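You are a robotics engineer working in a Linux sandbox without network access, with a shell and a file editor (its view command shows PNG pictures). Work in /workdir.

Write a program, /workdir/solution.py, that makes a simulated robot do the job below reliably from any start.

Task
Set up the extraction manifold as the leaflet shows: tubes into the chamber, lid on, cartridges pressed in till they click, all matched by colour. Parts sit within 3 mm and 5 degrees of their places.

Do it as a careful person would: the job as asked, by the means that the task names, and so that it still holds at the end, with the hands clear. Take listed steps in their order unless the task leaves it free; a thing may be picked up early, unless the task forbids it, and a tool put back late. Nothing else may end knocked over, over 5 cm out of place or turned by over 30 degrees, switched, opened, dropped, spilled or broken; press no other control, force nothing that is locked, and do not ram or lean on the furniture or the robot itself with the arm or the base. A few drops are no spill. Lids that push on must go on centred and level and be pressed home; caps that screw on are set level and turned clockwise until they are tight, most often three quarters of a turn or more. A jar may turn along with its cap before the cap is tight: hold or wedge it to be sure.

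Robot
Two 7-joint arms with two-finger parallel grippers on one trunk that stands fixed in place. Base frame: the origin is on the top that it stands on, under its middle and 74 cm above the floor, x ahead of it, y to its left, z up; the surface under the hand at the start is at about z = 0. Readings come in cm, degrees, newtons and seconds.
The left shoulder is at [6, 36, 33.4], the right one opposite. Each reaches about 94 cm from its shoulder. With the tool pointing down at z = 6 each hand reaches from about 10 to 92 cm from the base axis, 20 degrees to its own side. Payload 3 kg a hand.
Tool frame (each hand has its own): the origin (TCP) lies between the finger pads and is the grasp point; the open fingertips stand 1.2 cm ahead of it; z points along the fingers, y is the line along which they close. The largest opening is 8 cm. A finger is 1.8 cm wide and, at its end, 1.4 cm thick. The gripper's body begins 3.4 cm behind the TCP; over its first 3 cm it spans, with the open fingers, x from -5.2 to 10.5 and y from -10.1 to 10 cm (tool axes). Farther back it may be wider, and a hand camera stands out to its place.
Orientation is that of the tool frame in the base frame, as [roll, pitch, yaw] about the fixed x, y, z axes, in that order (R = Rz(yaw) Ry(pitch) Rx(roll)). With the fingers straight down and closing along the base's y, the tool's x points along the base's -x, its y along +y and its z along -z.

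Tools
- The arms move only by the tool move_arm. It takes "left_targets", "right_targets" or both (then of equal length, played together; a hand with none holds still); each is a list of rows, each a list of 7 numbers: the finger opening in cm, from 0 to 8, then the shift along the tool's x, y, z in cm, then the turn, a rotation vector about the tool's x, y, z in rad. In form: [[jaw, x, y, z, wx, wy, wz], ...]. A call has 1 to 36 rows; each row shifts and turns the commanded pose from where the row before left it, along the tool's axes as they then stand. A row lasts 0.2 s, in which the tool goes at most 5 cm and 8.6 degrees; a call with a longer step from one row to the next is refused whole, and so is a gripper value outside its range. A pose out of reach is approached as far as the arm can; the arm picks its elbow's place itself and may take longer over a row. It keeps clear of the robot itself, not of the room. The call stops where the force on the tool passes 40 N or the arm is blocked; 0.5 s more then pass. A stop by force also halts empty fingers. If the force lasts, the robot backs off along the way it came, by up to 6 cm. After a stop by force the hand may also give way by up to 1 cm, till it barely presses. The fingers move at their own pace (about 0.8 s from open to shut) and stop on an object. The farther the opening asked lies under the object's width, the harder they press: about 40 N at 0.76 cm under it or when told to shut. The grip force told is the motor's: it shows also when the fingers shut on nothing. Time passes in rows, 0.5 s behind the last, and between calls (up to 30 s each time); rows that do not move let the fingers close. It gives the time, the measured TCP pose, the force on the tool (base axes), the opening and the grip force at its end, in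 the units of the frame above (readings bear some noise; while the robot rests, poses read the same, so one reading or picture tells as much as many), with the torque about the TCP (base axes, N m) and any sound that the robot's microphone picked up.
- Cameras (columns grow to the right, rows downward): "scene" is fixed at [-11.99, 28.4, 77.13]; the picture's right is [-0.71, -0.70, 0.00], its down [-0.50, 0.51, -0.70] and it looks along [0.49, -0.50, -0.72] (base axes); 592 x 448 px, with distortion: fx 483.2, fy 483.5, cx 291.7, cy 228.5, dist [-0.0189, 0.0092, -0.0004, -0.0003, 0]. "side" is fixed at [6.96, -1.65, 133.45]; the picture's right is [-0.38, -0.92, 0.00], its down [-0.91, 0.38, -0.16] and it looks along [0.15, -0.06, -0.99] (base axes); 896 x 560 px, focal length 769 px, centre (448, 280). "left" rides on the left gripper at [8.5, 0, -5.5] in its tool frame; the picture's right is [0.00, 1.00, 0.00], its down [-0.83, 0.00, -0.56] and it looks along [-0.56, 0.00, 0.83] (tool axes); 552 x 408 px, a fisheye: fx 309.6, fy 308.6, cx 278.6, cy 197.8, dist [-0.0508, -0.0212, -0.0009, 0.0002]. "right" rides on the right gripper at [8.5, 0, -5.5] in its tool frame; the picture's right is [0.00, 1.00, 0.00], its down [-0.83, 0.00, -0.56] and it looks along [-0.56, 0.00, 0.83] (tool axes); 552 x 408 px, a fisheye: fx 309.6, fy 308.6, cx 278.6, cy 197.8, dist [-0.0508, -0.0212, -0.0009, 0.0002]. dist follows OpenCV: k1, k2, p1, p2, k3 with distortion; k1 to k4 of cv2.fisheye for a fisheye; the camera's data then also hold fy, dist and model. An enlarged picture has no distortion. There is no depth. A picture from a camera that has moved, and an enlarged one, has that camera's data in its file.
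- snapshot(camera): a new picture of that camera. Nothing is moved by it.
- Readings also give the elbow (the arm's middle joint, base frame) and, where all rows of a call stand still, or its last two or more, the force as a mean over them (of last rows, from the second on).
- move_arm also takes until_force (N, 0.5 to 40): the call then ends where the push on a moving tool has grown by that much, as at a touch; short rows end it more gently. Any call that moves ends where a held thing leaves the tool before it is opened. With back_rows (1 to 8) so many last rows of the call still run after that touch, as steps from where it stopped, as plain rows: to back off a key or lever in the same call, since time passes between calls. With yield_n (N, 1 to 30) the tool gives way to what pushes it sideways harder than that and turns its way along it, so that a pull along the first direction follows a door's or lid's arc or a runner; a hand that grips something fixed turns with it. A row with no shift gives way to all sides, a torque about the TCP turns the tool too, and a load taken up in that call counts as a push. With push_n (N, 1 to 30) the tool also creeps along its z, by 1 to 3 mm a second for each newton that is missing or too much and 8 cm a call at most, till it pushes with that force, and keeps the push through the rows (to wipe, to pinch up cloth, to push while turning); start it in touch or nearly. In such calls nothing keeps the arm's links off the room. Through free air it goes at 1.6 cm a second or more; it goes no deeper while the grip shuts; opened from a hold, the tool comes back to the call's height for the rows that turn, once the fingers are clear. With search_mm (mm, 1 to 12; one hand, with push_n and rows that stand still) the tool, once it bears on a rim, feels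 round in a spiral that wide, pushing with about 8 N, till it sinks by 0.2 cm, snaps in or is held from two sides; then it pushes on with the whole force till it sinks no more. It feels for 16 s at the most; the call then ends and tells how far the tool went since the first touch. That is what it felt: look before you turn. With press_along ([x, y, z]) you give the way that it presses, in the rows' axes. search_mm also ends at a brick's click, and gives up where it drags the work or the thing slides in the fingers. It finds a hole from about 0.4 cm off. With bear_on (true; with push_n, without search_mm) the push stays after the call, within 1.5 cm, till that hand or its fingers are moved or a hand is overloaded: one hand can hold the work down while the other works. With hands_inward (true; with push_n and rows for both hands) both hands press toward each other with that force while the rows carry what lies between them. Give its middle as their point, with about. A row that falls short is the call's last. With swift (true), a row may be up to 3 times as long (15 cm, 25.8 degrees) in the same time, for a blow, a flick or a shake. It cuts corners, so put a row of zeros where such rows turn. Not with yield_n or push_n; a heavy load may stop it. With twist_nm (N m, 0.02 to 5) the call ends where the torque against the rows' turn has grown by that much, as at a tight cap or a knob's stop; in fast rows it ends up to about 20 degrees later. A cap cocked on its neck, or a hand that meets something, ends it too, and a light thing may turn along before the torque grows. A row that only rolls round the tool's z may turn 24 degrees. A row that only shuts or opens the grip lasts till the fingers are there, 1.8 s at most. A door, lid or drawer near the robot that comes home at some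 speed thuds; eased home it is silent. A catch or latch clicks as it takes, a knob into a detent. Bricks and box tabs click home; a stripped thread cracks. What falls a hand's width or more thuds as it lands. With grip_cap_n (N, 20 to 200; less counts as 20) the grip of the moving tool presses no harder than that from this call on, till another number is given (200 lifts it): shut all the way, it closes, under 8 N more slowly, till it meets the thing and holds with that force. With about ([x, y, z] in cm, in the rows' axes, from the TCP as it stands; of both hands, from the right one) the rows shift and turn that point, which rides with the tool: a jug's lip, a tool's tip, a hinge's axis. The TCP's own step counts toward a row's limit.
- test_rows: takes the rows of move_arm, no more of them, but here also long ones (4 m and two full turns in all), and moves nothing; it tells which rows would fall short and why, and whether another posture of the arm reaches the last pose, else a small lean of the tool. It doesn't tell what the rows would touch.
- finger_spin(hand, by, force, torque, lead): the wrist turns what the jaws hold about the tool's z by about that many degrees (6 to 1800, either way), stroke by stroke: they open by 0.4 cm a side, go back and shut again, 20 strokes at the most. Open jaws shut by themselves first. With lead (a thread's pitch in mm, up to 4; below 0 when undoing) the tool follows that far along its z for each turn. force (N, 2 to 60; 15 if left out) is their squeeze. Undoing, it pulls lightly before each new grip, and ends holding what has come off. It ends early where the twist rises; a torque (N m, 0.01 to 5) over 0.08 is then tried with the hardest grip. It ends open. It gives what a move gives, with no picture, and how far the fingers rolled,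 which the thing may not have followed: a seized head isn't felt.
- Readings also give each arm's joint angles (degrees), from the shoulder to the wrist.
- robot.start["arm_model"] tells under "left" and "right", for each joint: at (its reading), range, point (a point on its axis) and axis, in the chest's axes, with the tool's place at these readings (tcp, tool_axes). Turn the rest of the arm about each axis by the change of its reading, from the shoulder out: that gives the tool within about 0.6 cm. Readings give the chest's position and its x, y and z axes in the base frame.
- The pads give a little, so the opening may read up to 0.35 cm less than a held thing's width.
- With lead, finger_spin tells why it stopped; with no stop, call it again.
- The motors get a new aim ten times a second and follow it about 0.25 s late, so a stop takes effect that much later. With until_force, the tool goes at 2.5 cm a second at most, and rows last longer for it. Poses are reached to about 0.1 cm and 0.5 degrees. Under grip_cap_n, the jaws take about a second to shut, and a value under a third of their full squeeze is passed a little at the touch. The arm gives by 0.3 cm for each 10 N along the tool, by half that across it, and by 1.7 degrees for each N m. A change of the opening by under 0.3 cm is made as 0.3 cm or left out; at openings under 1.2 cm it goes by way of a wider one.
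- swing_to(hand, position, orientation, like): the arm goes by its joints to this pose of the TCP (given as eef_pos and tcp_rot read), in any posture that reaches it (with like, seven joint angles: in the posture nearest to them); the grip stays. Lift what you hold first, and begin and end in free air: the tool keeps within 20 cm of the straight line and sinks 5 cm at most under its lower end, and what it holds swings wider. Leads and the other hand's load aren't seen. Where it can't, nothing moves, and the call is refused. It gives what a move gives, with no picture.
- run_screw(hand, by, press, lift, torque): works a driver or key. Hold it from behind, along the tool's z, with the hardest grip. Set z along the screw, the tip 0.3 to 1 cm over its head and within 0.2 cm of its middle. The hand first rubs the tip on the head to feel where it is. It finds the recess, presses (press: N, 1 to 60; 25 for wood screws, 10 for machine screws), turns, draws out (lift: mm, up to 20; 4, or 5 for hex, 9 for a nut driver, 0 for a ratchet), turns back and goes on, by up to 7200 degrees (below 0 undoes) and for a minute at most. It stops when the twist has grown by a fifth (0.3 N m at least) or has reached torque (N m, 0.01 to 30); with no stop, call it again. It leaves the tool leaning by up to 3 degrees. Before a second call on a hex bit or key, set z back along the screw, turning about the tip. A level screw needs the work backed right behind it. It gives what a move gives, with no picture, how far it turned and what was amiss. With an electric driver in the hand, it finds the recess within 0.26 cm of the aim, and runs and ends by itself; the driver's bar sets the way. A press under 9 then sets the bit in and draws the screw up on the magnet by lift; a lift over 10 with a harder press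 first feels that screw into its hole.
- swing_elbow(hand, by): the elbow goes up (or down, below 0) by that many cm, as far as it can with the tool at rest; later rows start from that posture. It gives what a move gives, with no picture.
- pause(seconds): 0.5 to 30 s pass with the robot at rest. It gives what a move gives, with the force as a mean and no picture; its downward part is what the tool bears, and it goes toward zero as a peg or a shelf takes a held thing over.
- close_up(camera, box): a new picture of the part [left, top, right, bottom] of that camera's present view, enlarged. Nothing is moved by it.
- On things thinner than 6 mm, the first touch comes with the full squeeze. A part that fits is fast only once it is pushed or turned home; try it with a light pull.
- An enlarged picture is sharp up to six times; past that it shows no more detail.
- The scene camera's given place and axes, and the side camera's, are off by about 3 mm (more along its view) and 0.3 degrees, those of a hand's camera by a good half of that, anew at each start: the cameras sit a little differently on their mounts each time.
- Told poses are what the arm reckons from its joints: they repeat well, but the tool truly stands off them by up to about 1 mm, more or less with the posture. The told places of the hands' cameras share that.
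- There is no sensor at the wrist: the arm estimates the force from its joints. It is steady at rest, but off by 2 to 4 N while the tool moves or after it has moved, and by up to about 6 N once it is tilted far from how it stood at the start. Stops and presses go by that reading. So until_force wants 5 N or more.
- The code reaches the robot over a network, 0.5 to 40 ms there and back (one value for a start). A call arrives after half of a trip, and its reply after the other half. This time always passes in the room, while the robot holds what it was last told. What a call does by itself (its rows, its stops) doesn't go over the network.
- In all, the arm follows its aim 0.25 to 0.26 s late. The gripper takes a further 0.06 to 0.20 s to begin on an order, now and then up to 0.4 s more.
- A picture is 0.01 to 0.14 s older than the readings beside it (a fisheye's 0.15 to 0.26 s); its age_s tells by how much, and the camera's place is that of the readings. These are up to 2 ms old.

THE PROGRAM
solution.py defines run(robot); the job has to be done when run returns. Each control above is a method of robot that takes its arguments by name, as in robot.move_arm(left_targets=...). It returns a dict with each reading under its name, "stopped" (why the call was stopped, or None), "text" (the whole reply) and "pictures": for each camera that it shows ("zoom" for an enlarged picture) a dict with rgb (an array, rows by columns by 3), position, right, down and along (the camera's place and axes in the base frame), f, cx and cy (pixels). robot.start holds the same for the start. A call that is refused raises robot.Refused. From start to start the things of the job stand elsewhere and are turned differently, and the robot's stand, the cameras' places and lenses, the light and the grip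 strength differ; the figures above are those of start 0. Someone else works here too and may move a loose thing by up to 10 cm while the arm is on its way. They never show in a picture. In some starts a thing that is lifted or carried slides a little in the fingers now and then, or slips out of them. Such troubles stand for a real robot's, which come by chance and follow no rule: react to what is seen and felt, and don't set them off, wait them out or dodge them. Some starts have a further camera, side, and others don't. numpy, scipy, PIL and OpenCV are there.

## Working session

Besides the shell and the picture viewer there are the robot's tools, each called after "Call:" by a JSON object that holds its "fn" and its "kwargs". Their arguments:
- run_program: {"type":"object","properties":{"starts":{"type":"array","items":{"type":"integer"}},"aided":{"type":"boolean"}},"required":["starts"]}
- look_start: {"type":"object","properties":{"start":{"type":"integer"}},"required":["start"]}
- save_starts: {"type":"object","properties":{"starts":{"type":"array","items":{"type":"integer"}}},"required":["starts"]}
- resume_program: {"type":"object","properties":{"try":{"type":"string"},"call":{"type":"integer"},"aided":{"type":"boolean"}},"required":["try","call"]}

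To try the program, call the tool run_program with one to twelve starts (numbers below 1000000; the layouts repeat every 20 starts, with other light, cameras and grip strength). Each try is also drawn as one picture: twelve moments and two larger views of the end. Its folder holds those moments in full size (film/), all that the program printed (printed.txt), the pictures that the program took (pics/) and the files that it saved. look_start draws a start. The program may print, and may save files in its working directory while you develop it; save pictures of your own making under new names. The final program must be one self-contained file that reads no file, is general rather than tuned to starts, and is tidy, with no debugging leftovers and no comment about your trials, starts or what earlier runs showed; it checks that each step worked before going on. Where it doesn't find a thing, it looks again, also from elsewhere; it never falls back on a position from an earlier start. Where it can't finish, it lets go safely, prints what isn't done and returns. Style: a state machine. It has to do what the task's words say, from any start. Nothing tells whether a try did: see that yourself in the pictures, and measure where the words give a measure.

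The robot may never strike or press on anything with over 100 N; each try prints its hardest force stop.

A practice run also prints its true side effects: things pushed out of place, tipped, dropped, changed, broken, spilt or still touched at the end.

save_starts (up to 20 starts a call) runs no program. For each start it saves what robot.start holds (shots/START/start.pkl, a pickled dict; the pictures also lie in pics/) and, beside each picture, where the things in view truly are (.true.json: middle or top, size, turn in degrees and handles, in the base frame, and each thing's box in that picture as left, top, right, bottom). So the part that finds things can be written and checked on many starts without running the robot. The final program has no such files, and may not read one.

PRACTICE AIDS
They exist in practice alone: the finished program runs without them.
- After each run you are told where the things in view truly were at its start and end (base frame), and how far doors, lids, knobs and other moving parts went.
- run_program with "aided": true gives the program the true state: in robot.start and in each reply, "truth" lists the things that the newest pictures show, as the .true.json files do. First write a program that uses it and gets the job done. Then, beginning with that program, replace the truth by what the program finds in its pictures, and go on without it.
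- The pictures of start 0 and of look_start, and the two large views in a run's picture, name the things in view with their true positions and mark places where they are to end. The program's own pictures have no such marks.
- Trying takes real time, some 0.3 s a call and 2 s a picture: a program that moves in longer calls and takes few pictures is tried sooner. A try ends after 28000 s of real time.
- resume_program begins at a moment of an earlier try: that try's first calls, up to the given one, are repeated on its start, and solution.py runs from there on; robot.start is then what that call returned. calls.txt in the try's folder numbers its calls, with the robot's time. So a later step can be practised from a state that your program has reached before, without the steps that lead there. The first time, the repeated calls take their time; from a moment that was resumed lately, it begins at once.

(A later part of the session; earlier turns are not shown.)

```bash
cd /workdir && cat src/k_job.py
```

```text
# --------------------------------------------------------------------------- the job

State = enum.Enum('State', 'PREPARE SURVEY CHOOSE INSPECT FETCH SET_DOWN HAND_OVER ALIGN LOWER '
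                           'FEEL PRESS LIFT_OFF LET_GO WITHDRAW CHECK RESEAT RECOVER GIVE_UP '
                           'FINISH END')
SETBACKS_A_PART, SETBACKS_IN_ALL = 10, 28
SWINGS = sorted(itertools.product(range(-4, 5), (-1, 0, 1)),  # pitch and roll, the least first
                key=lambda swing: np.hypot(swing[0] / 1.8, swing[1]))
PRESSES = (20, 1.0), (30, 1.5), (36, 3.0)  # force, and how far past the seat the hand aims


class Job:
    """The state machine. Each state is a method that gives the next state or raises Trouble."""

    def __init__(self, robot):
        readings = dict(robot.start)
        self.arms = [Arm(robot, hand, readings) for hand in ('right', 'left')]
        self.bench = Bench()
        self.planner = Planner(self.bench, self.arms)
        self.pilot = Pilot(self.bench, self.planner)
        self.arm = self.part = self.pick = self.spin = None
        self.pictures, self.presses, self.in_doubt = [], [], True
        self.rounds = itertools.cycle(SURVEY_ROUNDS)
        self.setbacks, self.entries = collections.Counter(), collections.Counter()
        self.attempt = 0

    def run(self):
        state = State.PREPARE
        while state is not State.END:
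            self.entries[state, self.part] += 1
            self.attempt = self.entries[state, self.part]
            try:
                state = getattr(self, state.name.lower())()
            except Exception as trouble:
                print(f'{state.name.lower()}: {trouble}')
                state = self.after_trouble(state, trouble)
        left = [part.name for part in self.bench.parts if part not in self.bench.done]
        print('Not done: ' + ', '.join(left) + '.' if left else 'The manifold is set up.')

    def after_trouble(self, state, trouble):
        if state in (State.GIVE_UP, State.FINISH):
            return State(state.value + 1)
        if isinstance(trouble, OutOfReach):
            self.planner.shun(trouble.arm, trouble.pose)
        self.in_doubt |= not isinstance(trouble, OutOfReach)
        self.setbacks[self.part] += 1
        spent = (self.setbacks[self.part] > SETBACKS_A_PART
                 or sum(self.setbacks.values()) > SETBACKS_IN_ALL)
        return State.GIVE_UP if spent else State.RECOVER

    @property
    def loaded(self):
        return next((arm for arm in self.arms if arm.part is not None), None)

    def prepare(self):
        """Both hands go up and out of the way."""
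        for arm in self.arms:
            arm.follow([raised(arm.pose, max(0.0, 48 - arm.pose[2, 3]))])
        for arm in sorted(self.arms, key=lambda arm: -arm.side * arm.pose[1, 3]):
            self.pilot.park(arm)
        return State.SURVEY

    def survey(self):
        """Looks over the whole bench, and again from elsewhere while something is missing."""
        bench, loaded, pictures = self.bench, self.loaded, []
        for _ in SURVEY_ROUNDS:
            view = next(self.rounds)
            for arm in [loaded] if loaded else sorted(self.arms, key=lambda arm: arm.parked):
                pictures += self.pilot.overview(arm, *view)
            if bench.read(pictures, loaded and loaded.part):
                break
        else:
            bench.decoys.clear()
        if bench.lost:
            raise Trouble('the chamber is not found')
        self.in_doubt = False
        return State.CHOOSE

    def choose(self):
        """Goes on with what is held, or plans the easiest part of the step that is due."""
        if self.loaded:
            self.arm = self.loaded
            if from_the_top(inv(self.arm.held)):
                return State.ALIGN
            return State.SET_DOWN if self.pick.regrip else State.HAND_OVER
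        due = self.bench.due()
        if not due:
            return State.FINISH
        found = [part for part in due if part.pose is not None]
        for part in found:
            if self.bench.in_place(part):
                self.part = part
                return State.CHECK
        for group in ([part for part in found if part.pose[2, 2] > 0.8], found):
            self.pick = cheapest([self.planner.pick(part) for part in group])[1]
            if self.pick is not None:
                self.arm, self.part = self.pick.arm, self.pick.part
                return State.INSPECT
        self.part = (found or due)[0]
        if found:
            self.planner.dare()
        raise Trouble(f'the {self.part.name} ' + ('cannot be reached' if found else 'is not found'))

    def confirm(self, thing, pictures, within):
        """Measures a thing anew; it has to be about where it was."""
        before = apply(thing.pose, thing.MIDDLE)
        if (not self.bench.locate(thing, pictures)
                or np.linalg.norm(apply(thing.pose, thing.MIDDLE) - before) > within):
            raise Unseen(f'the {thing.name} is not where it was')

    def inspect(self):
        """Measures the part from close by, and for a lying one also what lies round it."""
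        bench, part = self.bench, self.part
        lying = not from_the_top(self.pick.grip)
        hover = self.planner.aloft(drawn_back(part.pose @ self.pick.grip, RUN_UP), hand_skin(8.0))
        self.pictures = self.pilot.two_views(self.arm, hover, apply(part.pose, part.skin),
                                             4.0 if lying else 1.5)
        if not (bench.locate(part, self.pictures) or lying and bench.search(part, self.pictures)):
            if lying:
                bench.decoys[part].append(cylinder(4, 0, 3, *apply(part.pose, part.MIDDLE)[:2]))
            raise Trouble(f'the {part.name} is not where it was')
        if bench.in_place(part):
            return State.CHECK
        if lying:
            for thing in (bench.tray, *bench.due()):
                if thing is not part and thing.pose is not None:
                    bench.locate(thing, self.pictures)
            self.pick = self.planner.pick(part)[1]
            if self.pick is None:
                self.planner.dare()
                raise Trouble(f'the {part.name} cannot be reached')
            self.arm = self.pick.arm
        return State.FETCH

    def take(self):
        """Comes down on the part, looks once more, and shuts the fingers on it."""
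        arm, part, grip, opening, width, _ = self.pick
        tool = part.pose @ grip
        start = raised(drawn_back(tool, RUN_UP), 1.0)
        self.pilot.travel(arm, self.planner.aloft(start, hand_skin(opening)), opening)
        arm.rehearse(start, drawn_back(tool, RUN_UP), tool)
        try:
            arm.creep(start)
            picture = arm.look(apply(part.pose, part.skin))
            if self.attempt % 3:
                self.confirm(part, [picture], 0.6)
            self.confirm(part, self.pictures + [picture], 0.6)
            tool = part.pose @ grip
            arm.creep(drawn_back(tool, RUN_UP), tool)
            arm.grasp(part, width)
        except Trouble:
            self.planner.shun(arm, tool)
            raise

    def fetch(self):
        """Takes the part and lifts it, unless it is a cartridge that only lacks its click."""
        self.take()
        if isinstance(self.part, Cartridge) and self.bench.in_place(self.part, 1.0):
            self.presses = list(PRESSES)
            return State.PRESS
        self.arm.follow([raised(self.arm.pose, 3.0)], 0.6)
        self.pilot.rise(self.arm)
        return State.CHOOSE

    def set_down(self):
        """Lays what is held on a clear part of the bench."""
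        arm = self.loaded
        tool = self.planner.clear_spot(arm)
        if tool is None:
            raise Trouble(f'there is no room to put the {arm.part.name} down')
        self.pilot.travel(arm, self.planner.aloft(tool, arm.skin()))
        arm.creep(raised(tool, 1.2))
        arm.press(1.8, 5, 0.1)
        arm.release(min(8.0, arm.width + 1.4))
        arm.creep(raised(arm.pose, 3.0))
        if self.attempt > 4:
            raise Trouble(f'no good grip on the {self.part.name} is found')
        return State.CHOOSE

    def hand_over(self):
        """The other hand takes the rod from the top, as it has to be held to go in."""
        giver, taker, rod = self.arm, self.planner.other(self.arm), self.part
        grip = self.planner.receiving(taker, rod)[1]
        poses = None if grip is None else self.planner.meeting(giver, rod, giver.held, grip)[1]
        if poses is None or self.attempt % 3 == 0:
            return State.SET_DOWN
        giving, taking = poses
        grip = inv(giving @ giver.held) @ taking
        self.pilot.travel(giver, giving)
        self.pilot.travel(taker, drawn_back(taking, STAND_OFF), rod.OPEN_TO_TAKE, alone=False)
        pictures = []
        for arm, other, back in ((giver, taker, None), (taker, giver, None), (taker, giver, 3.2)):
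            if back is not None:
                self.measure_offered(rod, pictures, (0.3, 0.15, 0.3, 1, 4, 1))
                taker.creep(drawn_back(rod.pose @ grip, back))
            pictures.append(arm.look(apply(rod.pose, rod.skin)))
            pictures[-1].blockers += other.body()
        self.measure_offered(rod, pictures[1:], (0.15, 0.15, 0.15, 1, 1, 1))
        taker.creep(drawn_back(rod.pose @ grip, RUN_UP), rod.pose @ grip)
        taker.grasp(rod, rod.WIDTH)
        giver.release(rod.OPEN_TO_TAKE)
        giver.follow([drawn_back(giver.pose, STAND_OFF)], 1.0)
        return State.CHOOSE

    def measure_offered(self, rod, pictures, slack):
        pose, share, hits = fit(rod, rod.pose, pictures, slack, reach=0.7)
        if not rod.agrees(pose, share, hits, pictures):
            raise Trouble(f'the {rod.name} is not seen in the other hand')
        rod.pose = pose

    def aim(self, height):
        """The tool's pose that holds the part this high over its seat."""
        seat = self.bench.seat(self.part)
        return raised(seat @ turn('z', self.spin) @ inv(self.arm.held), height)

    def sight(self, within):
        """Measures the held part and the manifold in one picture."""
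        arm, part, base = self.arm, self.part, self.bench.base()
        picture = arm.look(np.vstack([apply(thing.pose, thing.skin) for thing in (part, base)]))
        arm.refit(picture, self.bench.chamber.screens())
        self.confirm(base, [picture], within)

    def align(self):
        """Carries the part to the manifold and lines it up just over its seat."""
        arm, part = self.arm, self.part
        self.spin = self.planner.placing(arm, part, arm.held)[1]
        if self.spin is None or self.attempt % 6 == 0:
            return State.SET_DOWN
        self.pilot.travel(arm, self.planner.aloft(self.aim(part.VANTAGE), arm.skin()))
        self.sight(1.0)
        arm.rehearse(self.aim(0))
        arm.creep(self.aim(arm.part.pose[2, 3] - self.bench.seat(part)[2, 3]), self.aim(part.POISE))
        for _ in range(3):
            if part is self.bench.lid:
                arm.refit(arm.look(apply(part.pose, part.skin)))
            else:
                self.sight(0.4)
            seat = self.bench.seat(part)
            foot = apply(inv(seat) @ part.pose, part.FOOT)
            if np.hypot(*foot[:2]) < part.TOLERANCE and tilt_between(part.pose, seat) < part.SKEW:
                break
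            arm.creep(self.aim(part.POISE + 0.3), self.aim(part.POISE))
        return State.FEEL if isinstance(part, Cartridge) else State.LOWER

    def height(self):
        return self.part.pose[2, 3] - self.bench.seat(self.part)[2, 3]

    def lower(self):
        """Lowers a tube or the lid until it touches, and pushes it down the rest of the way."""
        arm, part = self.arm, self.part
        if not arm.press(self.height() + 0.9, 6, 0.2)['stopped'] or self.height() > part.ENTERED:
            return State.LIFT_OFF
        if part is self.bench.lid or self.height() > 0.15:
            arm.press(self.height() + 1.2, part.PUSH, 0.1)
        return State.LET_GO if self.height() < part.SEATED else State.LIFT_OFF

    def tap(self, pose):
        """Sets the cartridge's tip down lightly under a pose; gives the height where it stops."""
        lifted = raised(self.arm.pose, 0.25)
        over = raised(pose, lifted[2, 3] - pose[2, 3])
        self.arm.follow([lifted, over, over], 0.5)
        self.arm.press(self.height() + 0.3, 10, 0.07)
        return self.height()

    def feel(self):
        """Taps the rim of the port, then swings the tip about its middle till it sinks in."""
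        arm, poised = self.arm, self.arm.pose
        arm.clicked, self.presses = False, list(PRESSES)
        rim = self.tap(poised @ shift(0, 0.42, 0))
        for pitch, roll in SWINGS if 0.62 < rim < 1.1 else ():
            sunk = rim - self.tap(poised @ turn('y', pitch) @ turn('x', roll))
            if arm.clicked or sunk > 0.15:
                return State.PRESS
            if sunk < -0.2:
                break
        return State.LET_GO if arm.clicked else State.LIFT_OFF

    def press(self):
        """Rights the cartridge about its tip and presses it, harder each time, till it clicks.

        A tip that has entered the port sticks there, and drawing it back would lift the lid.
        """
        arm, part, deep = self.arm, self.part, self.height() < 0.15
        if arm.clicked:
            return State.LET_GO
        with contextlib.suppress(Unseen):
            self.sight(0.4)
        port = apply(self.bench.seat(part), part.FOOT) + self.height() * UP
        if deep and np.linalg.norm(apply(part.pose, part.FOOT) - port) > 0.55:
            return State.LIFT_OFF
        if not self.presses:
            return State.LET_GO if self.bench.in_place(part, 0.7) else State.LIFT_OFF
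        tilt = np.cross(unit(part.pose[:3, 3] - port), UP)
        if np.linalg.norm(tilt) > 0.015 and 0.25 < self.height() < 0.75:
            arm.follow([shift(*port) @ twist(np.r_[0, 0, 0, tilt]) @ shift(*-port) @ arm.pose])
        force, further = self.presses.pop(0)
        arm.press(self.height() + further, force, 0.07)
        return State.PRESS

    def lift_off(self):
        """Lifts a part that has missed its seat, to line it up anew."""
        self.arm.follow([raised(self.arm.pose, 1.0 + max(0.0, -self.height()))], 0.5)
        if self.attempt % 3 == 0:
            raise Trouble(f'the {self.part.name} does not go in')
        return State.ALIGN

    def let_go(self):
        """Opens the fingers; round a cartridge they first sink, so as not to drag its flange."""
        arm, part = self.arm, self.part
        self.bench.placed.add(part)
        if part.SINK:
            arm.release(part.WIDTH + 0.2)
            arm.follow([raised(arm.pose, -part.SINK)])
        arm.release(part.OPEN_TO_LEAVE)
        return State.WITHDRAW

    def withdraw(self):
        """Lifts the open fingers away; if a flange comes along, they go back and step aside."""
        arm, part, low = self.arm, self.part, self.arm.pose
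        if isinstance(part, Cartridge) and self.attempt % 4:
            rest = raised(self.bench.seat(part), max(0.0, self.height()))
            arm.creep(raised(low, rest[2, 3] - low[2, 3] - 0.42))
            pictures = [arm.look(apply(rest, part.skin))]
            pose, share, hits = fit(part, raised(rest, 0.15), pictures, NEAR_SEAT)
            if part.agrees(pose, share, hits, pictures) and pose[2, 3] - rest[2, 3] > 0.13:
                aside = np.clip((inv(arm.pose) @ pose)[1, 3], -0.5, 0.5)
                arm.follow([low, low @ shift(0, aside, 0)], 0.3)
                return State.WITHDRAW
        arm.creep(raised(low, 3.7))
        return State.CHECK

    def check(self):
        """Looks whether the part sits in its place now that the hand has let go."""
        bench, part, base = self.bench, self.part, self.bench.base()
        view = self.planner.viewpoint(part)
        if view is None:
            raise Trouble(f'the {part.name} cannot be looked at')
        points = np.vstack([apply(thing.pose, thing.skin) for thing in (part, base)])
        pictures = self.pictures = self.pilot.two_views(*view, points)
        if part is not bench.lid:
            self.confirm(base, pictures, 1.0)
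        if base is bench.lid:
            bench.put(base, fit(base, base.pose, pictures, NEAR_SEAT, bench.occluders(base))[0])
        part.pose, share, hits = fit(part, bench.seat(part), pictures, NEAR_SEAT,
                                     bench.occluders(part))
        if not (part.agrees(part.pose, 1.2 * share, hits, pictures) and bench.in_place(part)):
            raise Trouble(f'the {part.name} does not sit in its place')
        bench.done.add(part)
        bench.put(part, part.pose if part is bench.lid else bench.seat(part))
        self.planner.daring = 0.0
        return State.RESEAT if base is bench.lid and base.perched() else State.CHOOSE

    def reseat(self):
        """Draws the lid off the rim into its seat, with its highest cartridge as a handle."""
        bench, lid = self.bench, self.bench.lid
        part = self.part = max(bench.done & set(bench.cartridges), key=lambda c: c.pose[2, 3])
        bench.done.remove(part)
        self.pick = self.planner.pick(part)[1]
        if self.pick is None or self.attempt > 4:
            raise Trouble('the lid rests on the rim')
        arm = self.arm = self.pick.arm
        self.take()
        port = PLACES[part.colour], 0, 0
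        way = apply(bench.seat(lid), port) - apply(lid.pose, port)
        arm.follow([shift(*1.25 * way[:2], 0) @ arm.pose], 0.1)
        arm.press(0.6 - way[2], 15, 0.07)
        arm.follow([shift(*-0.25 * way[:2], 0) @ arm.pose], 0.1)
        bench.put(lid, bench.seat(lid))
        return State.LET_GO

    def recover(self):
        """Draws the hands clear, so that the bench can be looked over again."""
        for arm in sorted(self.arms, key=lambda arm: arm.part is not None):
            if not arm.parked:
                if arm.part is None:
                    arm.follow([drawn_back(arm.pose, 3.5)], 1.0)
                self.pilot.park(arm)
        return State.SURVEY if self.in_doubt else State.CHOOSE

    def give_up(self):
        self.recover()
        if self.loaded:
            self.set_down()
        return State.FINISH

    def finish(self):
        for arm in self.arms:
            if arm.part is None:
                self.pilot.park(arm)
        return State.END


def run(robot):
    Job(robot).run()
```

```bash
cd /workdir && cat src/a_geometry.py src/b_arm.py src/c_solids.py src/d_pictures.py
```

```text
"""Sets up the extraction manifold: tubes into the chamber, lid on, cartridges clicked in.

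Everything is found with the two hand cameras, by fitting the outlines of the parts to the
pictures. Lengths are in cm, angles in degrees, poses are 4 x 4 matrices.
"""
import collections
import contextlib
import enum
import functools
import itertools

import cv2
import numpy as np
from scipy.ndimage import gaussian_filter1d
from scipy.spatial.transform import Rotation

# --------------------------------------------------------------------------- geometry

UP = np.array([0.0, 0.0, 1.0])


def turn(axis, angle):
    """Rotation about one axis; an array of angles gives an array of poses."""
    a = np.radians(np.asarray(angle, float))
    i, j, k = {'x': (0, 1, 2), 'y': (1, 2, 0), 'z': (2, 0, 1)}[axis]
    pose = np.zeros(a.shape + (4, 4))
    pose[..., i, i] = pose[..., 3, 3] = 1
    pose[..., j, j] = pose[..., k, k] = np.cos(a)
    pose[..., k, j] = np.sin(a)
    pose[..., j, k] = -np.sin(a)
    return pose


def shift(x, y, z):
    pose = np.eye(4)
    pose[:3, 3] = x, y, z
    return pose


def inv(pose):
    return np.linalg.inv(pose)


def apply(pose, points):
    return np.asarray(points, float) @ pose[:3, :3].T + pose[:3, 3]


def unit(v):
    return v / (np.linalg.norm(v, axis=-1, keepdims=True) + 1e-12)


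def twist(step):
    """The pose made of a shift and a rotation vector."""
    pose = shift(*step[:3])
    pose[:3, :3] = Rotation.from_rotvec(step[3:]).as_matrix()
    return pose


def step_between(a, b):
    """Shift and rotation vector that lead from a to b, in the axes of a."""
    d = inv(a) @ b
    return np.r_[d[:3, 3], Rotation.from_matrix(d[:3, :3]).as_rotvec()]


def gap(a, b):
    """Distance and angle between two poses."""
    step = step_between(a, b)
    return np.linalg.norm(step[:3]), np.degrees(np.linalg.norm(step[3:]))


def blend(a, b, t):
    return a @ twist(step_between(a, b) * t)


def flat(x, y, z, yaw):
    return shift(x, y, z) @ turn('z', yaw)


def yaw_of(pose):
    return np.degrees(np.arctan2(pose[1, 0], pose[0, 0]))


def pointing_down(point, yaw=0.0, lean=0.0):
    """A tool pose; at yaw 0 its camera is toward -x, and a lean lowers the camera's side."""
    return flat(*point, yaw) @ turn('y', 180 - lean)


def raised(pose, height):
    return shift(0, 0, height) @ pose


def drawn_back(pose, distance):
    return pose @ shift(0, 0, -distance)


def tilt_between(a, b):
    """The angle between the z axes of two poses."""
    return np.degrees(np.arccos(np.clip(a[:3, 2] @ b[:3, 2], -1, 1)))


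# --------------------------------------------------------------------------- the arms

UPPER_ARM = np.array([8.25, 0.0, 31.6])
FOREARM = np.array([-8.25, 0.0, 38.4])
WRIST_TO_TOOL = np.array([-8.8, 0.0, 20.7])
# At rest the shoulder is turned inward, which lets the other hand reach past its housing.
RESTING = np.array([19.0, -36.0, -26.0, 104.0, -18.0, 98.0, 17.0])


class Kinematics:
    """Forward and inverse kinematics of one arm."""

    def __init__(self, start, hand):
        model = start['arm_model'][hand]
        self.side = 1 if hand == 'left' else -1
        self.signs = np.where(np.arange(7) % 2, 1, -self.side)
        self.shoulder = np.add(start['chest position'], model['point'][0])
        self.low, self.high = np.array(model['range']).T

    @staticmethod
    def upper_arm(q):
        return turn('z', q[..., 0]) @ turn('y', q[..., 1]) @ turn('z', q[..., 2])

    def chain(self, joints):
        """The tool's pose, the elbow's place, and the pose of the wrist's housing."""
        q = np.asarray(joints) * self.signs
        upper = self.upper_arm(q)
        fore = upper @ turn('y', q[..., 3])
        rolled = fore @ turn('z', q[..., 4])
        hand = rolled @ turn('y', q[..., 5])
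        elbow = self.shoulder + upper[..., :3, :3] @ UPPER_ARM
        wrist = elbow + fore[..., :3, :3] @ FOREARM
        pose, housing = hand @ turn('z', q[..., 6]), rolled @ turn('x', 90 * self.side)
        pose[..., :3, 3] = wrist + hand[..., :3, :3] @ WRIST_TO_TOOL
        housing[..., :3, 3] = wrist
        return pose, elbow, housing

    def postures(self, pose):
        """All sets of joint angles for a pose, sampled along the last joint."""
        q7 = np.arange(self.low[6], self.high[6], 1.0) * self.signs[6]
        hand = (pose @ turn('z', -q7))[:, :3, :3]
        reach = pose[:3, 3] - hand @ WRIST_TO_TOOL - self.shoulder
        a, b = np.linalg.norm(UPPER_ARM), np.linalg.norm(FOREARM)
        bend = ((reach ** 2).sum(1) - a * a - b * b) / (2 * a * b)
        straight = np.arctan2(*UPPER_ARM[::2]) - np.arctan2(*FOREARM[::2])
        q4 = np.degrees(straight + np.arccos(np.clip(bend, -1, 1)))
        in_fore = turn('y', -q4)[:, :3, :3] @ UPPER_ARM + FOREARM
        in_hand = np.einsum('nji,nj->ni', hand, reach)
        sine = -in_hand[:, 1] / in_fore[:, 0]
        ok = (np.abs(bend) < 1) & (np.abs(sine) < 1)
        hand, q4, q7, in_fore, in_hand = hand[ok], q4[ok], q7[ok], in_fore[ok], in_hand[ok]
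        roll = np.degrees(np.arcsin(sine[ok]))
        found = []
        for q5 in (roll, (360 - roll) % 360 - 180):
            q6 = np.degrees(np.arctan2(in_fore[:, 0] * np.cos(np.radians(q5)), in_fore[:, 2])
                            - np.arctan2(in_hand[:, 0], in_hand[:, 2]))
            q6 = (q6 + 107) % 360 - 107
            upper = hand @ (turn('y', -q6) @ turn('z', -q5) @ turn('y', -q4))[:, :3, :3]
            for s in (1, -1):
                q1 = np.degrees(np.arctan2(s * upper[:, 1, 2], s * upper[:, 0, 2]))
                q2 = s * np.degrees(np.arccos(np.clip(upper[:, 2, 2], -1, 1)))
                q3 = np.degrees(np.arctan2(s * upper[:, 2, 1], -s * upper[:, 2, 0]))
                found.append(np.stack([q1, q2, q3, q4, q5, q6, q7], 1) * self.signs)
        found = np.vstack(found)
        return found[((found > self.low) & (found < self.high)).all(1)]

    def strain(self, q):
        """How awkward a posture is: twisted, near a joint's end or nearly stretched out."""
        room = np.minimum(q - self.low, self.high - q)
        room[..., 3] = np.minimum(room[..., 3], (q[..., 3] - 30) / 1.5)
        tight = (np.maximum(0, 1 - room / 18) ** 2).sum(-1)
        elbow = self.shoulder + self.upper_arm(q * self.signs)[..., :3, :3] @ UPPER_ARM
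        barred = (room.min(-1) < 3) | (np.abs(q[..., 4]) > 110) | (self.side * elbow[..., 1] < 5)
        return (q[..., 2] / 45) ** 2 + (q[..., 4] / 110) ** 2 + 4 * tight + 100 * barred

    def solve(self, pose, near=None):
        """The easiest posture for a pose and its strain, which grows across the trunk too."""
        q = self.postures(pose)
        strain = self.strain(q) + (max(0.0, -self.side * pose[1, 3] - 8) / 20) ** 2
        q, strain = q[strain < 6], strain[strain < 6]
        if not len(q):
            return None, np.inf
        best = np.argmin(strain if near is None else strain + (((q - near) / 200) ** 2).sum(1))
        return q[best], strain[best]


# --------------------------------------------------------------------------- solids

class Solid:
    """A box, or with a radius a cylinder along its z."""

    def __init__(self, pose, half, radius=0.0):
        self.pose, self.back, self.half, self.radius = pose, inv(pose), np.array(half), radius
        self.extent = self.half + [radius, radius, 0]
        span = np.abs(pose[:3, :3]) @ self.extent
        self.low, self.high = pose[:3, 3] - span, pose[:3, 3] + span

    def moved(self, pose):
        return Solid(pose @ self.pose, self.half, self.radius)

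    def own_distance(self, local):
        q = np.abs(local) - self.half
        across = (np.hypot(np.maximum(q[..., 0], 0), np.maximum(q[..., 1], 0))
                  + np.minimum(np.maximum(q[..., 0], q[..., 1]), 0) - self.radius)
        return (np.hypot(np.maximum(across, 0), np.maximum(q[..., 2], 0))
                + np.minimum(np.maximum(across, q[..., 2]), 0))

    def distance(self, points):
        return self.own_distance(apply(self.back, points))

    def hides(self, eye, points, margin=0.0):
        """Which of the points lie behind this solid, seen from the eye."""
        origin = apply(self.back, eye)
        ray = apply(self.back, points) - origin + 1e-9
        ends = (np.array([-1, 1])[:, None, None] * (self.extent + margin) - origin) / ray
        enter, leave = np.maximum(ends.min(0).max(1), 0), np.minimum(ends.max(0).min(1), 1)
        hit = enter < leave
        if self.radius and hit.any():
            nearest = -(ray[:, :2] @ origin[:2]) / (ray[:, :2] ** 2).sum(1)
            spot = origin[:2] + np.clip(nearest, enter, leave)[:, None] * ray[:, :2]
            hit &= np.hypot(*spot.T) < self.radius + margin
        return hit

    def skin(self, spacing):
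        """Points all over the surface."""
        axes = [np.linspace(-e, e, int(np.ceil(2 * e / spacing)) + 1) for e in self.extent]
        grid = np.stack(np.meshgrid(*axes), -1).reshape(-1, 3)
        grid = grid[np.isclose(np.abs(grid), self.extent).any(1)]
        if self.radius:
            grid[:, :2] /= np.maximum(1, np.hypot(*grid[:, :2].T) / self.radius)[:, None]
        return apply(self.pose, grid)


def box(x, y, z):
    """A box by its spans along the three axes."""
    spans = np.array([x, y, z], float)
    return Solid(shift(*spans.mean(1)), np.ptp(spans, axis=1) / 2)


def cylinder(radius, low, high, x=0.0, y=0.0):
    return Solid(shift(x, y, (low + high) / 2), (0, 0, (high - low) / 2), radius)


def placed(solids, pose):
    return [solid.moved(pose) for solid in solids]


def near(solids, points, margin):
    """The solids that may come within the margin of the points."""
    low, high = points.min(0) - margin, points.max(0) + margin
    return [solid for solid in solids if (solid.low < high).all() and (solid.high > low).all()]


def clearance(points, solids, enough=3.0):
    """The least distance from the points to the solids, as far as it is under 'enough'."""
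    points = np.atleast_2d(points)
    return min([enough] + [solid.distance(points).min() for solid in near(solids, points, enough)])


def finger_solids(opening):
    solids = []
    for side in (1, -1):
        finger = shift(0, side * opening / 2, 0) @ turn('z', 90 - 90 * side)
        slope = shift(0, 1.42, -0.3) @ turn('x', 30)
        solids += placed([box((-0.9, 0.9), (0, 1.42), (-0.55, 1.2)),
                          box((-1.0, 1.0), (-0.8, 0), (-3.4, 0)).moved(slope)], finger)
    return solids


PALM = [box((-2.5, 2.5), (-10.1, 10.1), (-11.5, -3.4)),
        box((-5.3, -2.4), (-1.8, 1.8), (-8.6, -4.2)),
        box((2.4, 10.7), (-1.8, 1.8), (-9.6, -4.1)),
        cylinder(4.8, -24, -11.5),
        box((-3, 3), (0, 9.2), (-15.5, -11.5))]
PALM_SKIN = np.vstack([solid.skin(1.3 if solid.pose[2, 3] > -10 else 2.5) for solid in PALM])
WRIST_SKIN = cylinder(6.0, -5.5, 13).skin(1.5)


@functools.cache
def finger_skin(opening):
    return np.vstack([solid.skin(0.45) for solid in finger_solids(opening)])


def hand_skin(opening):
    return np.vstack([PALM_SKIN, finger_skin(round(opening, 1))])


# --------------------------------------------------------------------------- pictures

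COLOURS = ('blue', 'green', 'yellow', 'red')
TINTS = {'blue': (-0.3, -0.7, 1.0), 'green': (-0.7, 1.0, -0.3), 'yellow': (0.5, 0.5, -1.0),
         'red': (1.0, -0.7, -0.3), 'mint': (-2.0, 2.0, 0.0), 'light': (0.5, 0.5, 0.5),
         'dark': (-0.5, -0.5, -0.5), 'slate': (-1.2, -0.4, 0.8), 'any': (0.6, 0.6, 0.6)}
HUES = {'blue': (206, 240), 'green': (108, 155), 'yellow': (30, 58), 'red': (350, 378)}
FAINTEST = {'blue': 40, 'green': 22, 'yellow': 34, 'red': 38}


def edges(points, tangents, outward, tint):
    """Points of an outline; the tint is stronger on their inner side, 'any' on either."""
    columns = np.broadcast_arrays(points, tangents, outward, np.array(TINTS[tint]))
    return np.c_[np.hstack(columns), np.full(len(points), tint == 'any')]


def line(a, b, outward, tint, count=8):
    along_it = ((np.arange(count) + 0.5) / count)[:, None]
    return edges(a + along_it * np.subtract(b, a), np.subtract(b, a), outward, tint)


def arc(centre, radius, tint, outward=(1, 0), middle=0.0, half=np.pi, count=24):
    """Part of a level circle; outward is given as (away from the centre, up)."""
    count = int(round(count * half / np.pi))
    angles = middle + half * (2 * np.arange(count) + 1 - count) / max(count, 1)
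    spokes = np.stack([np.cos(angles), np.sin(angles), 0 * angles], 1)
    return edges(centre + radius * spokes, np.cross(UP, spokes),
                 outward[0] * spokes + outward[1] * UP, tint)


def frame(x, y, z, tint, outward=1, count=14):
    """A level rectangle by its half sizes."""
    corners = np.array([[x, y, z], [-x, y, z], [-x, -y, z], [x, -y, z]])
    return np.vstack([line(a, b, outward * (a + b) * [1, 1, 0], tint, count)
                      for a, b in zip(corners, np.roll(corners, 1, 0))])


class Barrel:
    """The lines that an upright cylinder shows to an eye."""

    def __init__(self, eye, radius, x=0.0):
        self.radius, self.foot = radius, np.array([x, 0.0, 0.0])
        self.facing = np.arctan2(eye[1], eye[0] - x)
        self.half = np.arccos(min(1.0, radius / (np.hypot(eye[0] - x, eye[1]) + 1e-9)))

    def sides(self, low, high, tint, count=6):
        spokes = [np.array([np.cos(a), np.sin(a), 0]) for a in
                  (self.facing - self.half, self.facing + self.half)]
        return np.vstack([line(self.foot + self.radius * s + low * UP,
                               self.foot + self.radius * s + high * UP, s, tint,
                               count * (self.half > 0.3)) for s in spokes])

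    def front(self, z, up, tint):
        return arc(self.foot + z * UP, self.radius, tint, (0, up), self.facing, 0.85 * self.half)

    def rear(self, z, up, tint):
        return arc(self.foot + z * UP, self.radius, tint, (0, up), self.facing + np.pi,
                   np.pi - 1.1 * self.half)


class Picture:
    """An enlarged, white-balanced picture with the camera's pose and what blocks its view."""

    def __init__(self, data, pose, gains, blockers=()):
        self.rgb = data['rgb'].astype(np.float32) * np.float32(gains)
        self.pose, self.back, self.eye = pose, inv(pose), pose[:3, 3]
        self.focal, self.centre = data['f'], np.array([data['cx'], data['cy']]) - 0.5
        self.blockers = list(blockers)
        self.patches = functools.cache(self.find_patches)

    def project(self, points):
        local = apply(self.back, points)
        return self.centre + self.focal * local[..., :2] / np.maximum(local[..., 2:], 1e-3)

    def rays(self, pixels):
        local = np.c_[(pixels - self.centre) / self.focal, np.ones(len(pixels))]
        return unit(local @ self.pose[:3, :3].T)

    def on_level(self, pixels, height):
        rays = self.rays(pixels)
        return self.eye + rays * (height - self.eye[2]) / np.minimum(rays[:, 2:], -1e-3)

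    def shows(self, points, solids=()):
        pixels = self.project(points)
        shown = ((pixels > 4) & (pixels < np.array(self.rgb.shape[1::-1]) - 5)).all(1)
        for solid in [*self.blockers, *solids]:
            if shown.any():
                shown[shown] = ~solid.hides(self.eye, points[shown], 0.04)
        return shown

    def colour_at(self, points):
        pixels = self.project(points).astype(np.float32)
        return cv2.remap(self.rgb, pixels[..., 0], pixels[..., 1], cv2.INTER_LINEAR,
                         borderMode=cv2.BORDER_REPLICATE)

    def find_patches(self, colour):
        """The middles of the patches of one colour."""
        hue, saturation, value = cv2.split(cv2.cvtColor(
            cv2.GaussianBlur(self.rgb, (0, 0), 1.0), cv2.COLOR_RGB2HSV))
        first, last = HUES[colour]
        chroma = saturation * value * ((hue - first) % 360 < last - first)
        found = []
        for least in FAINTEST[colour] * np.array([1, 1.6, 2.3]):
            mask = (chroma > least).astype(np.uint8)
            _, _, stats, middles = cv2.connectedComponentsWithStats(mask)
            area = stats[1:, cv2.CC_STAT_AREA] / self.focal ** 2
            found.append(middles[1:][(area > 1e-4) & (area < 0.1)])
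        return np.vstack(found)

    def trace(self, thing, pose, solids):
        """The visible points of a thing's outline, the direction across it, and its tints."""
        rows = thing.outline(apply(inv(pose), self.eye))
        points = apply(pose, rows[:, :3])
        across = unit(np.cross(points - self.eye, rows[:, 3:6] @ pose[:3, :3].T))
        across *= np.sign((across * (rows[:, 6:9] @ pose[:3, :3].T)).sum(1))[:, None]
        shown = self.shows(points, solids)
        return points[shown], across[shown], rows[shown, 9:12], rows[shown, 12] > 0

    def profiles(self, trace, offsets):
        points, across, tints, _ = trace
        colours = self.colour_at(points[:, None] + offsets[..., None] * across[:, None])
        return (colours * tints[:, None]).sum(-1)

    def match(self, trace, reach):
        """Offsets from an outline to the best edges, their strength, and cm to a pixel."""
        grain = np.linalg.norm(trace[0] - self.eye, axis=1) / self.focal
        steps = np.linspace(-1, 1, 25)
        reach = np.maximum(reach, 5 * grain)
        fall = -4 * gaussian_filter1d(self.profiles(trace, reach[:, None] * steps), 1.6, order=1,
                                      mode='nearest')
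        fall = np.where(trace[3][:, None], np.abs(fall), fall)
        peaks = (fall[:, 1:-1] >= fall[:, :-2]) & (fall[:, 1:-1] >= fall[:, 2:])
        best = 1 + np.argmax(peaks * fall[:, 1:-1] * (1 - 0.6 * steps[1:-1] ** 2), 1)
        before, peak, after = (fall[np.arange(len(best)), best + i] for i in (-1, 0, 1))
        between = np.clip((before - after) / np.minimum(before - 2 * peak + after, -1e-6), -1, 1)
        strength = np.clip((peak * peaks.any(1) - 4) / 14, 0, 1)
        return reach * (steps[best] + between / 24), strength, reach, grain


def contrast(thing, pose, pictures):
    """A quick measure of how well a thing at this pose agrees with the pictures' colours."""
    total = 0.0
    for picture in pictures:
        trace = picture.trace(thing, pose, ())
        if len(trace[0]):
            inner, outer = picture.profiles(trace, np.array([[-0.22, 0.22]])).T
            step = np.where(trace[3], 0.5 * np.abs(inner - outer), inner - outer)
            total += (np.clip(step / 40, -1, 1) - 0.1).sum()
    return total


def fit(thing, guess, pictures, slack, solids=(), reach=0.5):
    """Lays a thing's outline on the edges in the pictures.

    The slack tells how far off the guess may be, along and about its own axes. Gives the
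    pose, the share of the visible outline that lies on edges, and that number of points.
    """
    prior = np.diag(1 / np.r_[slack[:3], np.radians(slack[3:])] ** 2)
    views = []
    for picture in pictures:
        points = picture.trace(thing, guess, ())[0]
        if len(points):
            views.append((picture, [solid for solid in solids
                                    if solid.hides(picture.eye, points[::4], 1.0).any()]))
    pose, hits, count = guess, 0.0, 0
    for span in reach * np.array([1, 0.7, 0.4, 0.2, 0.1, 0.05]):
        found = []
        for picture, in_the_way in views:
            trace = picture.trace(thing, pose, in_the_way)
            if len(trace[0]):
                found.append(np.column_stack([*trace[:2], *picture.match(trace, span)]))
        if not found:
            return guess, 0.0, 0.0
        found = np.vstack(found)
        points, across = apply(inv(pose), found[:, :3]), found[:, 3:6] @ pose[:3, :3]
        offset, strength, width, grain = found[:, 6:].T
        slope = np.c_[across, np.cross(points, across)]
        drift, step = step_between(guess, pose), np.zeros(6)
        for softness in (0.6, 0.4, 0.25, 0.25):
            miss = (offset - slope @ step) / (softness * width)
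            weight = strength / (1 + miss ** 2) ** 2 / (0.3 * width + 0.01) ** 2
            step = np.linalg.solve(slope.T * weight @ slope + prior,
                                   slope.T * weight @ offset - prior @ drift)
        pose = pose @ twist(step)
        hits = (strength / (1 + ((offset - slope @ step) / (1.2 * grain + 0.02)) ** 4)).sum()
        count = len(offset)
    return pose, hits / count, hits
```

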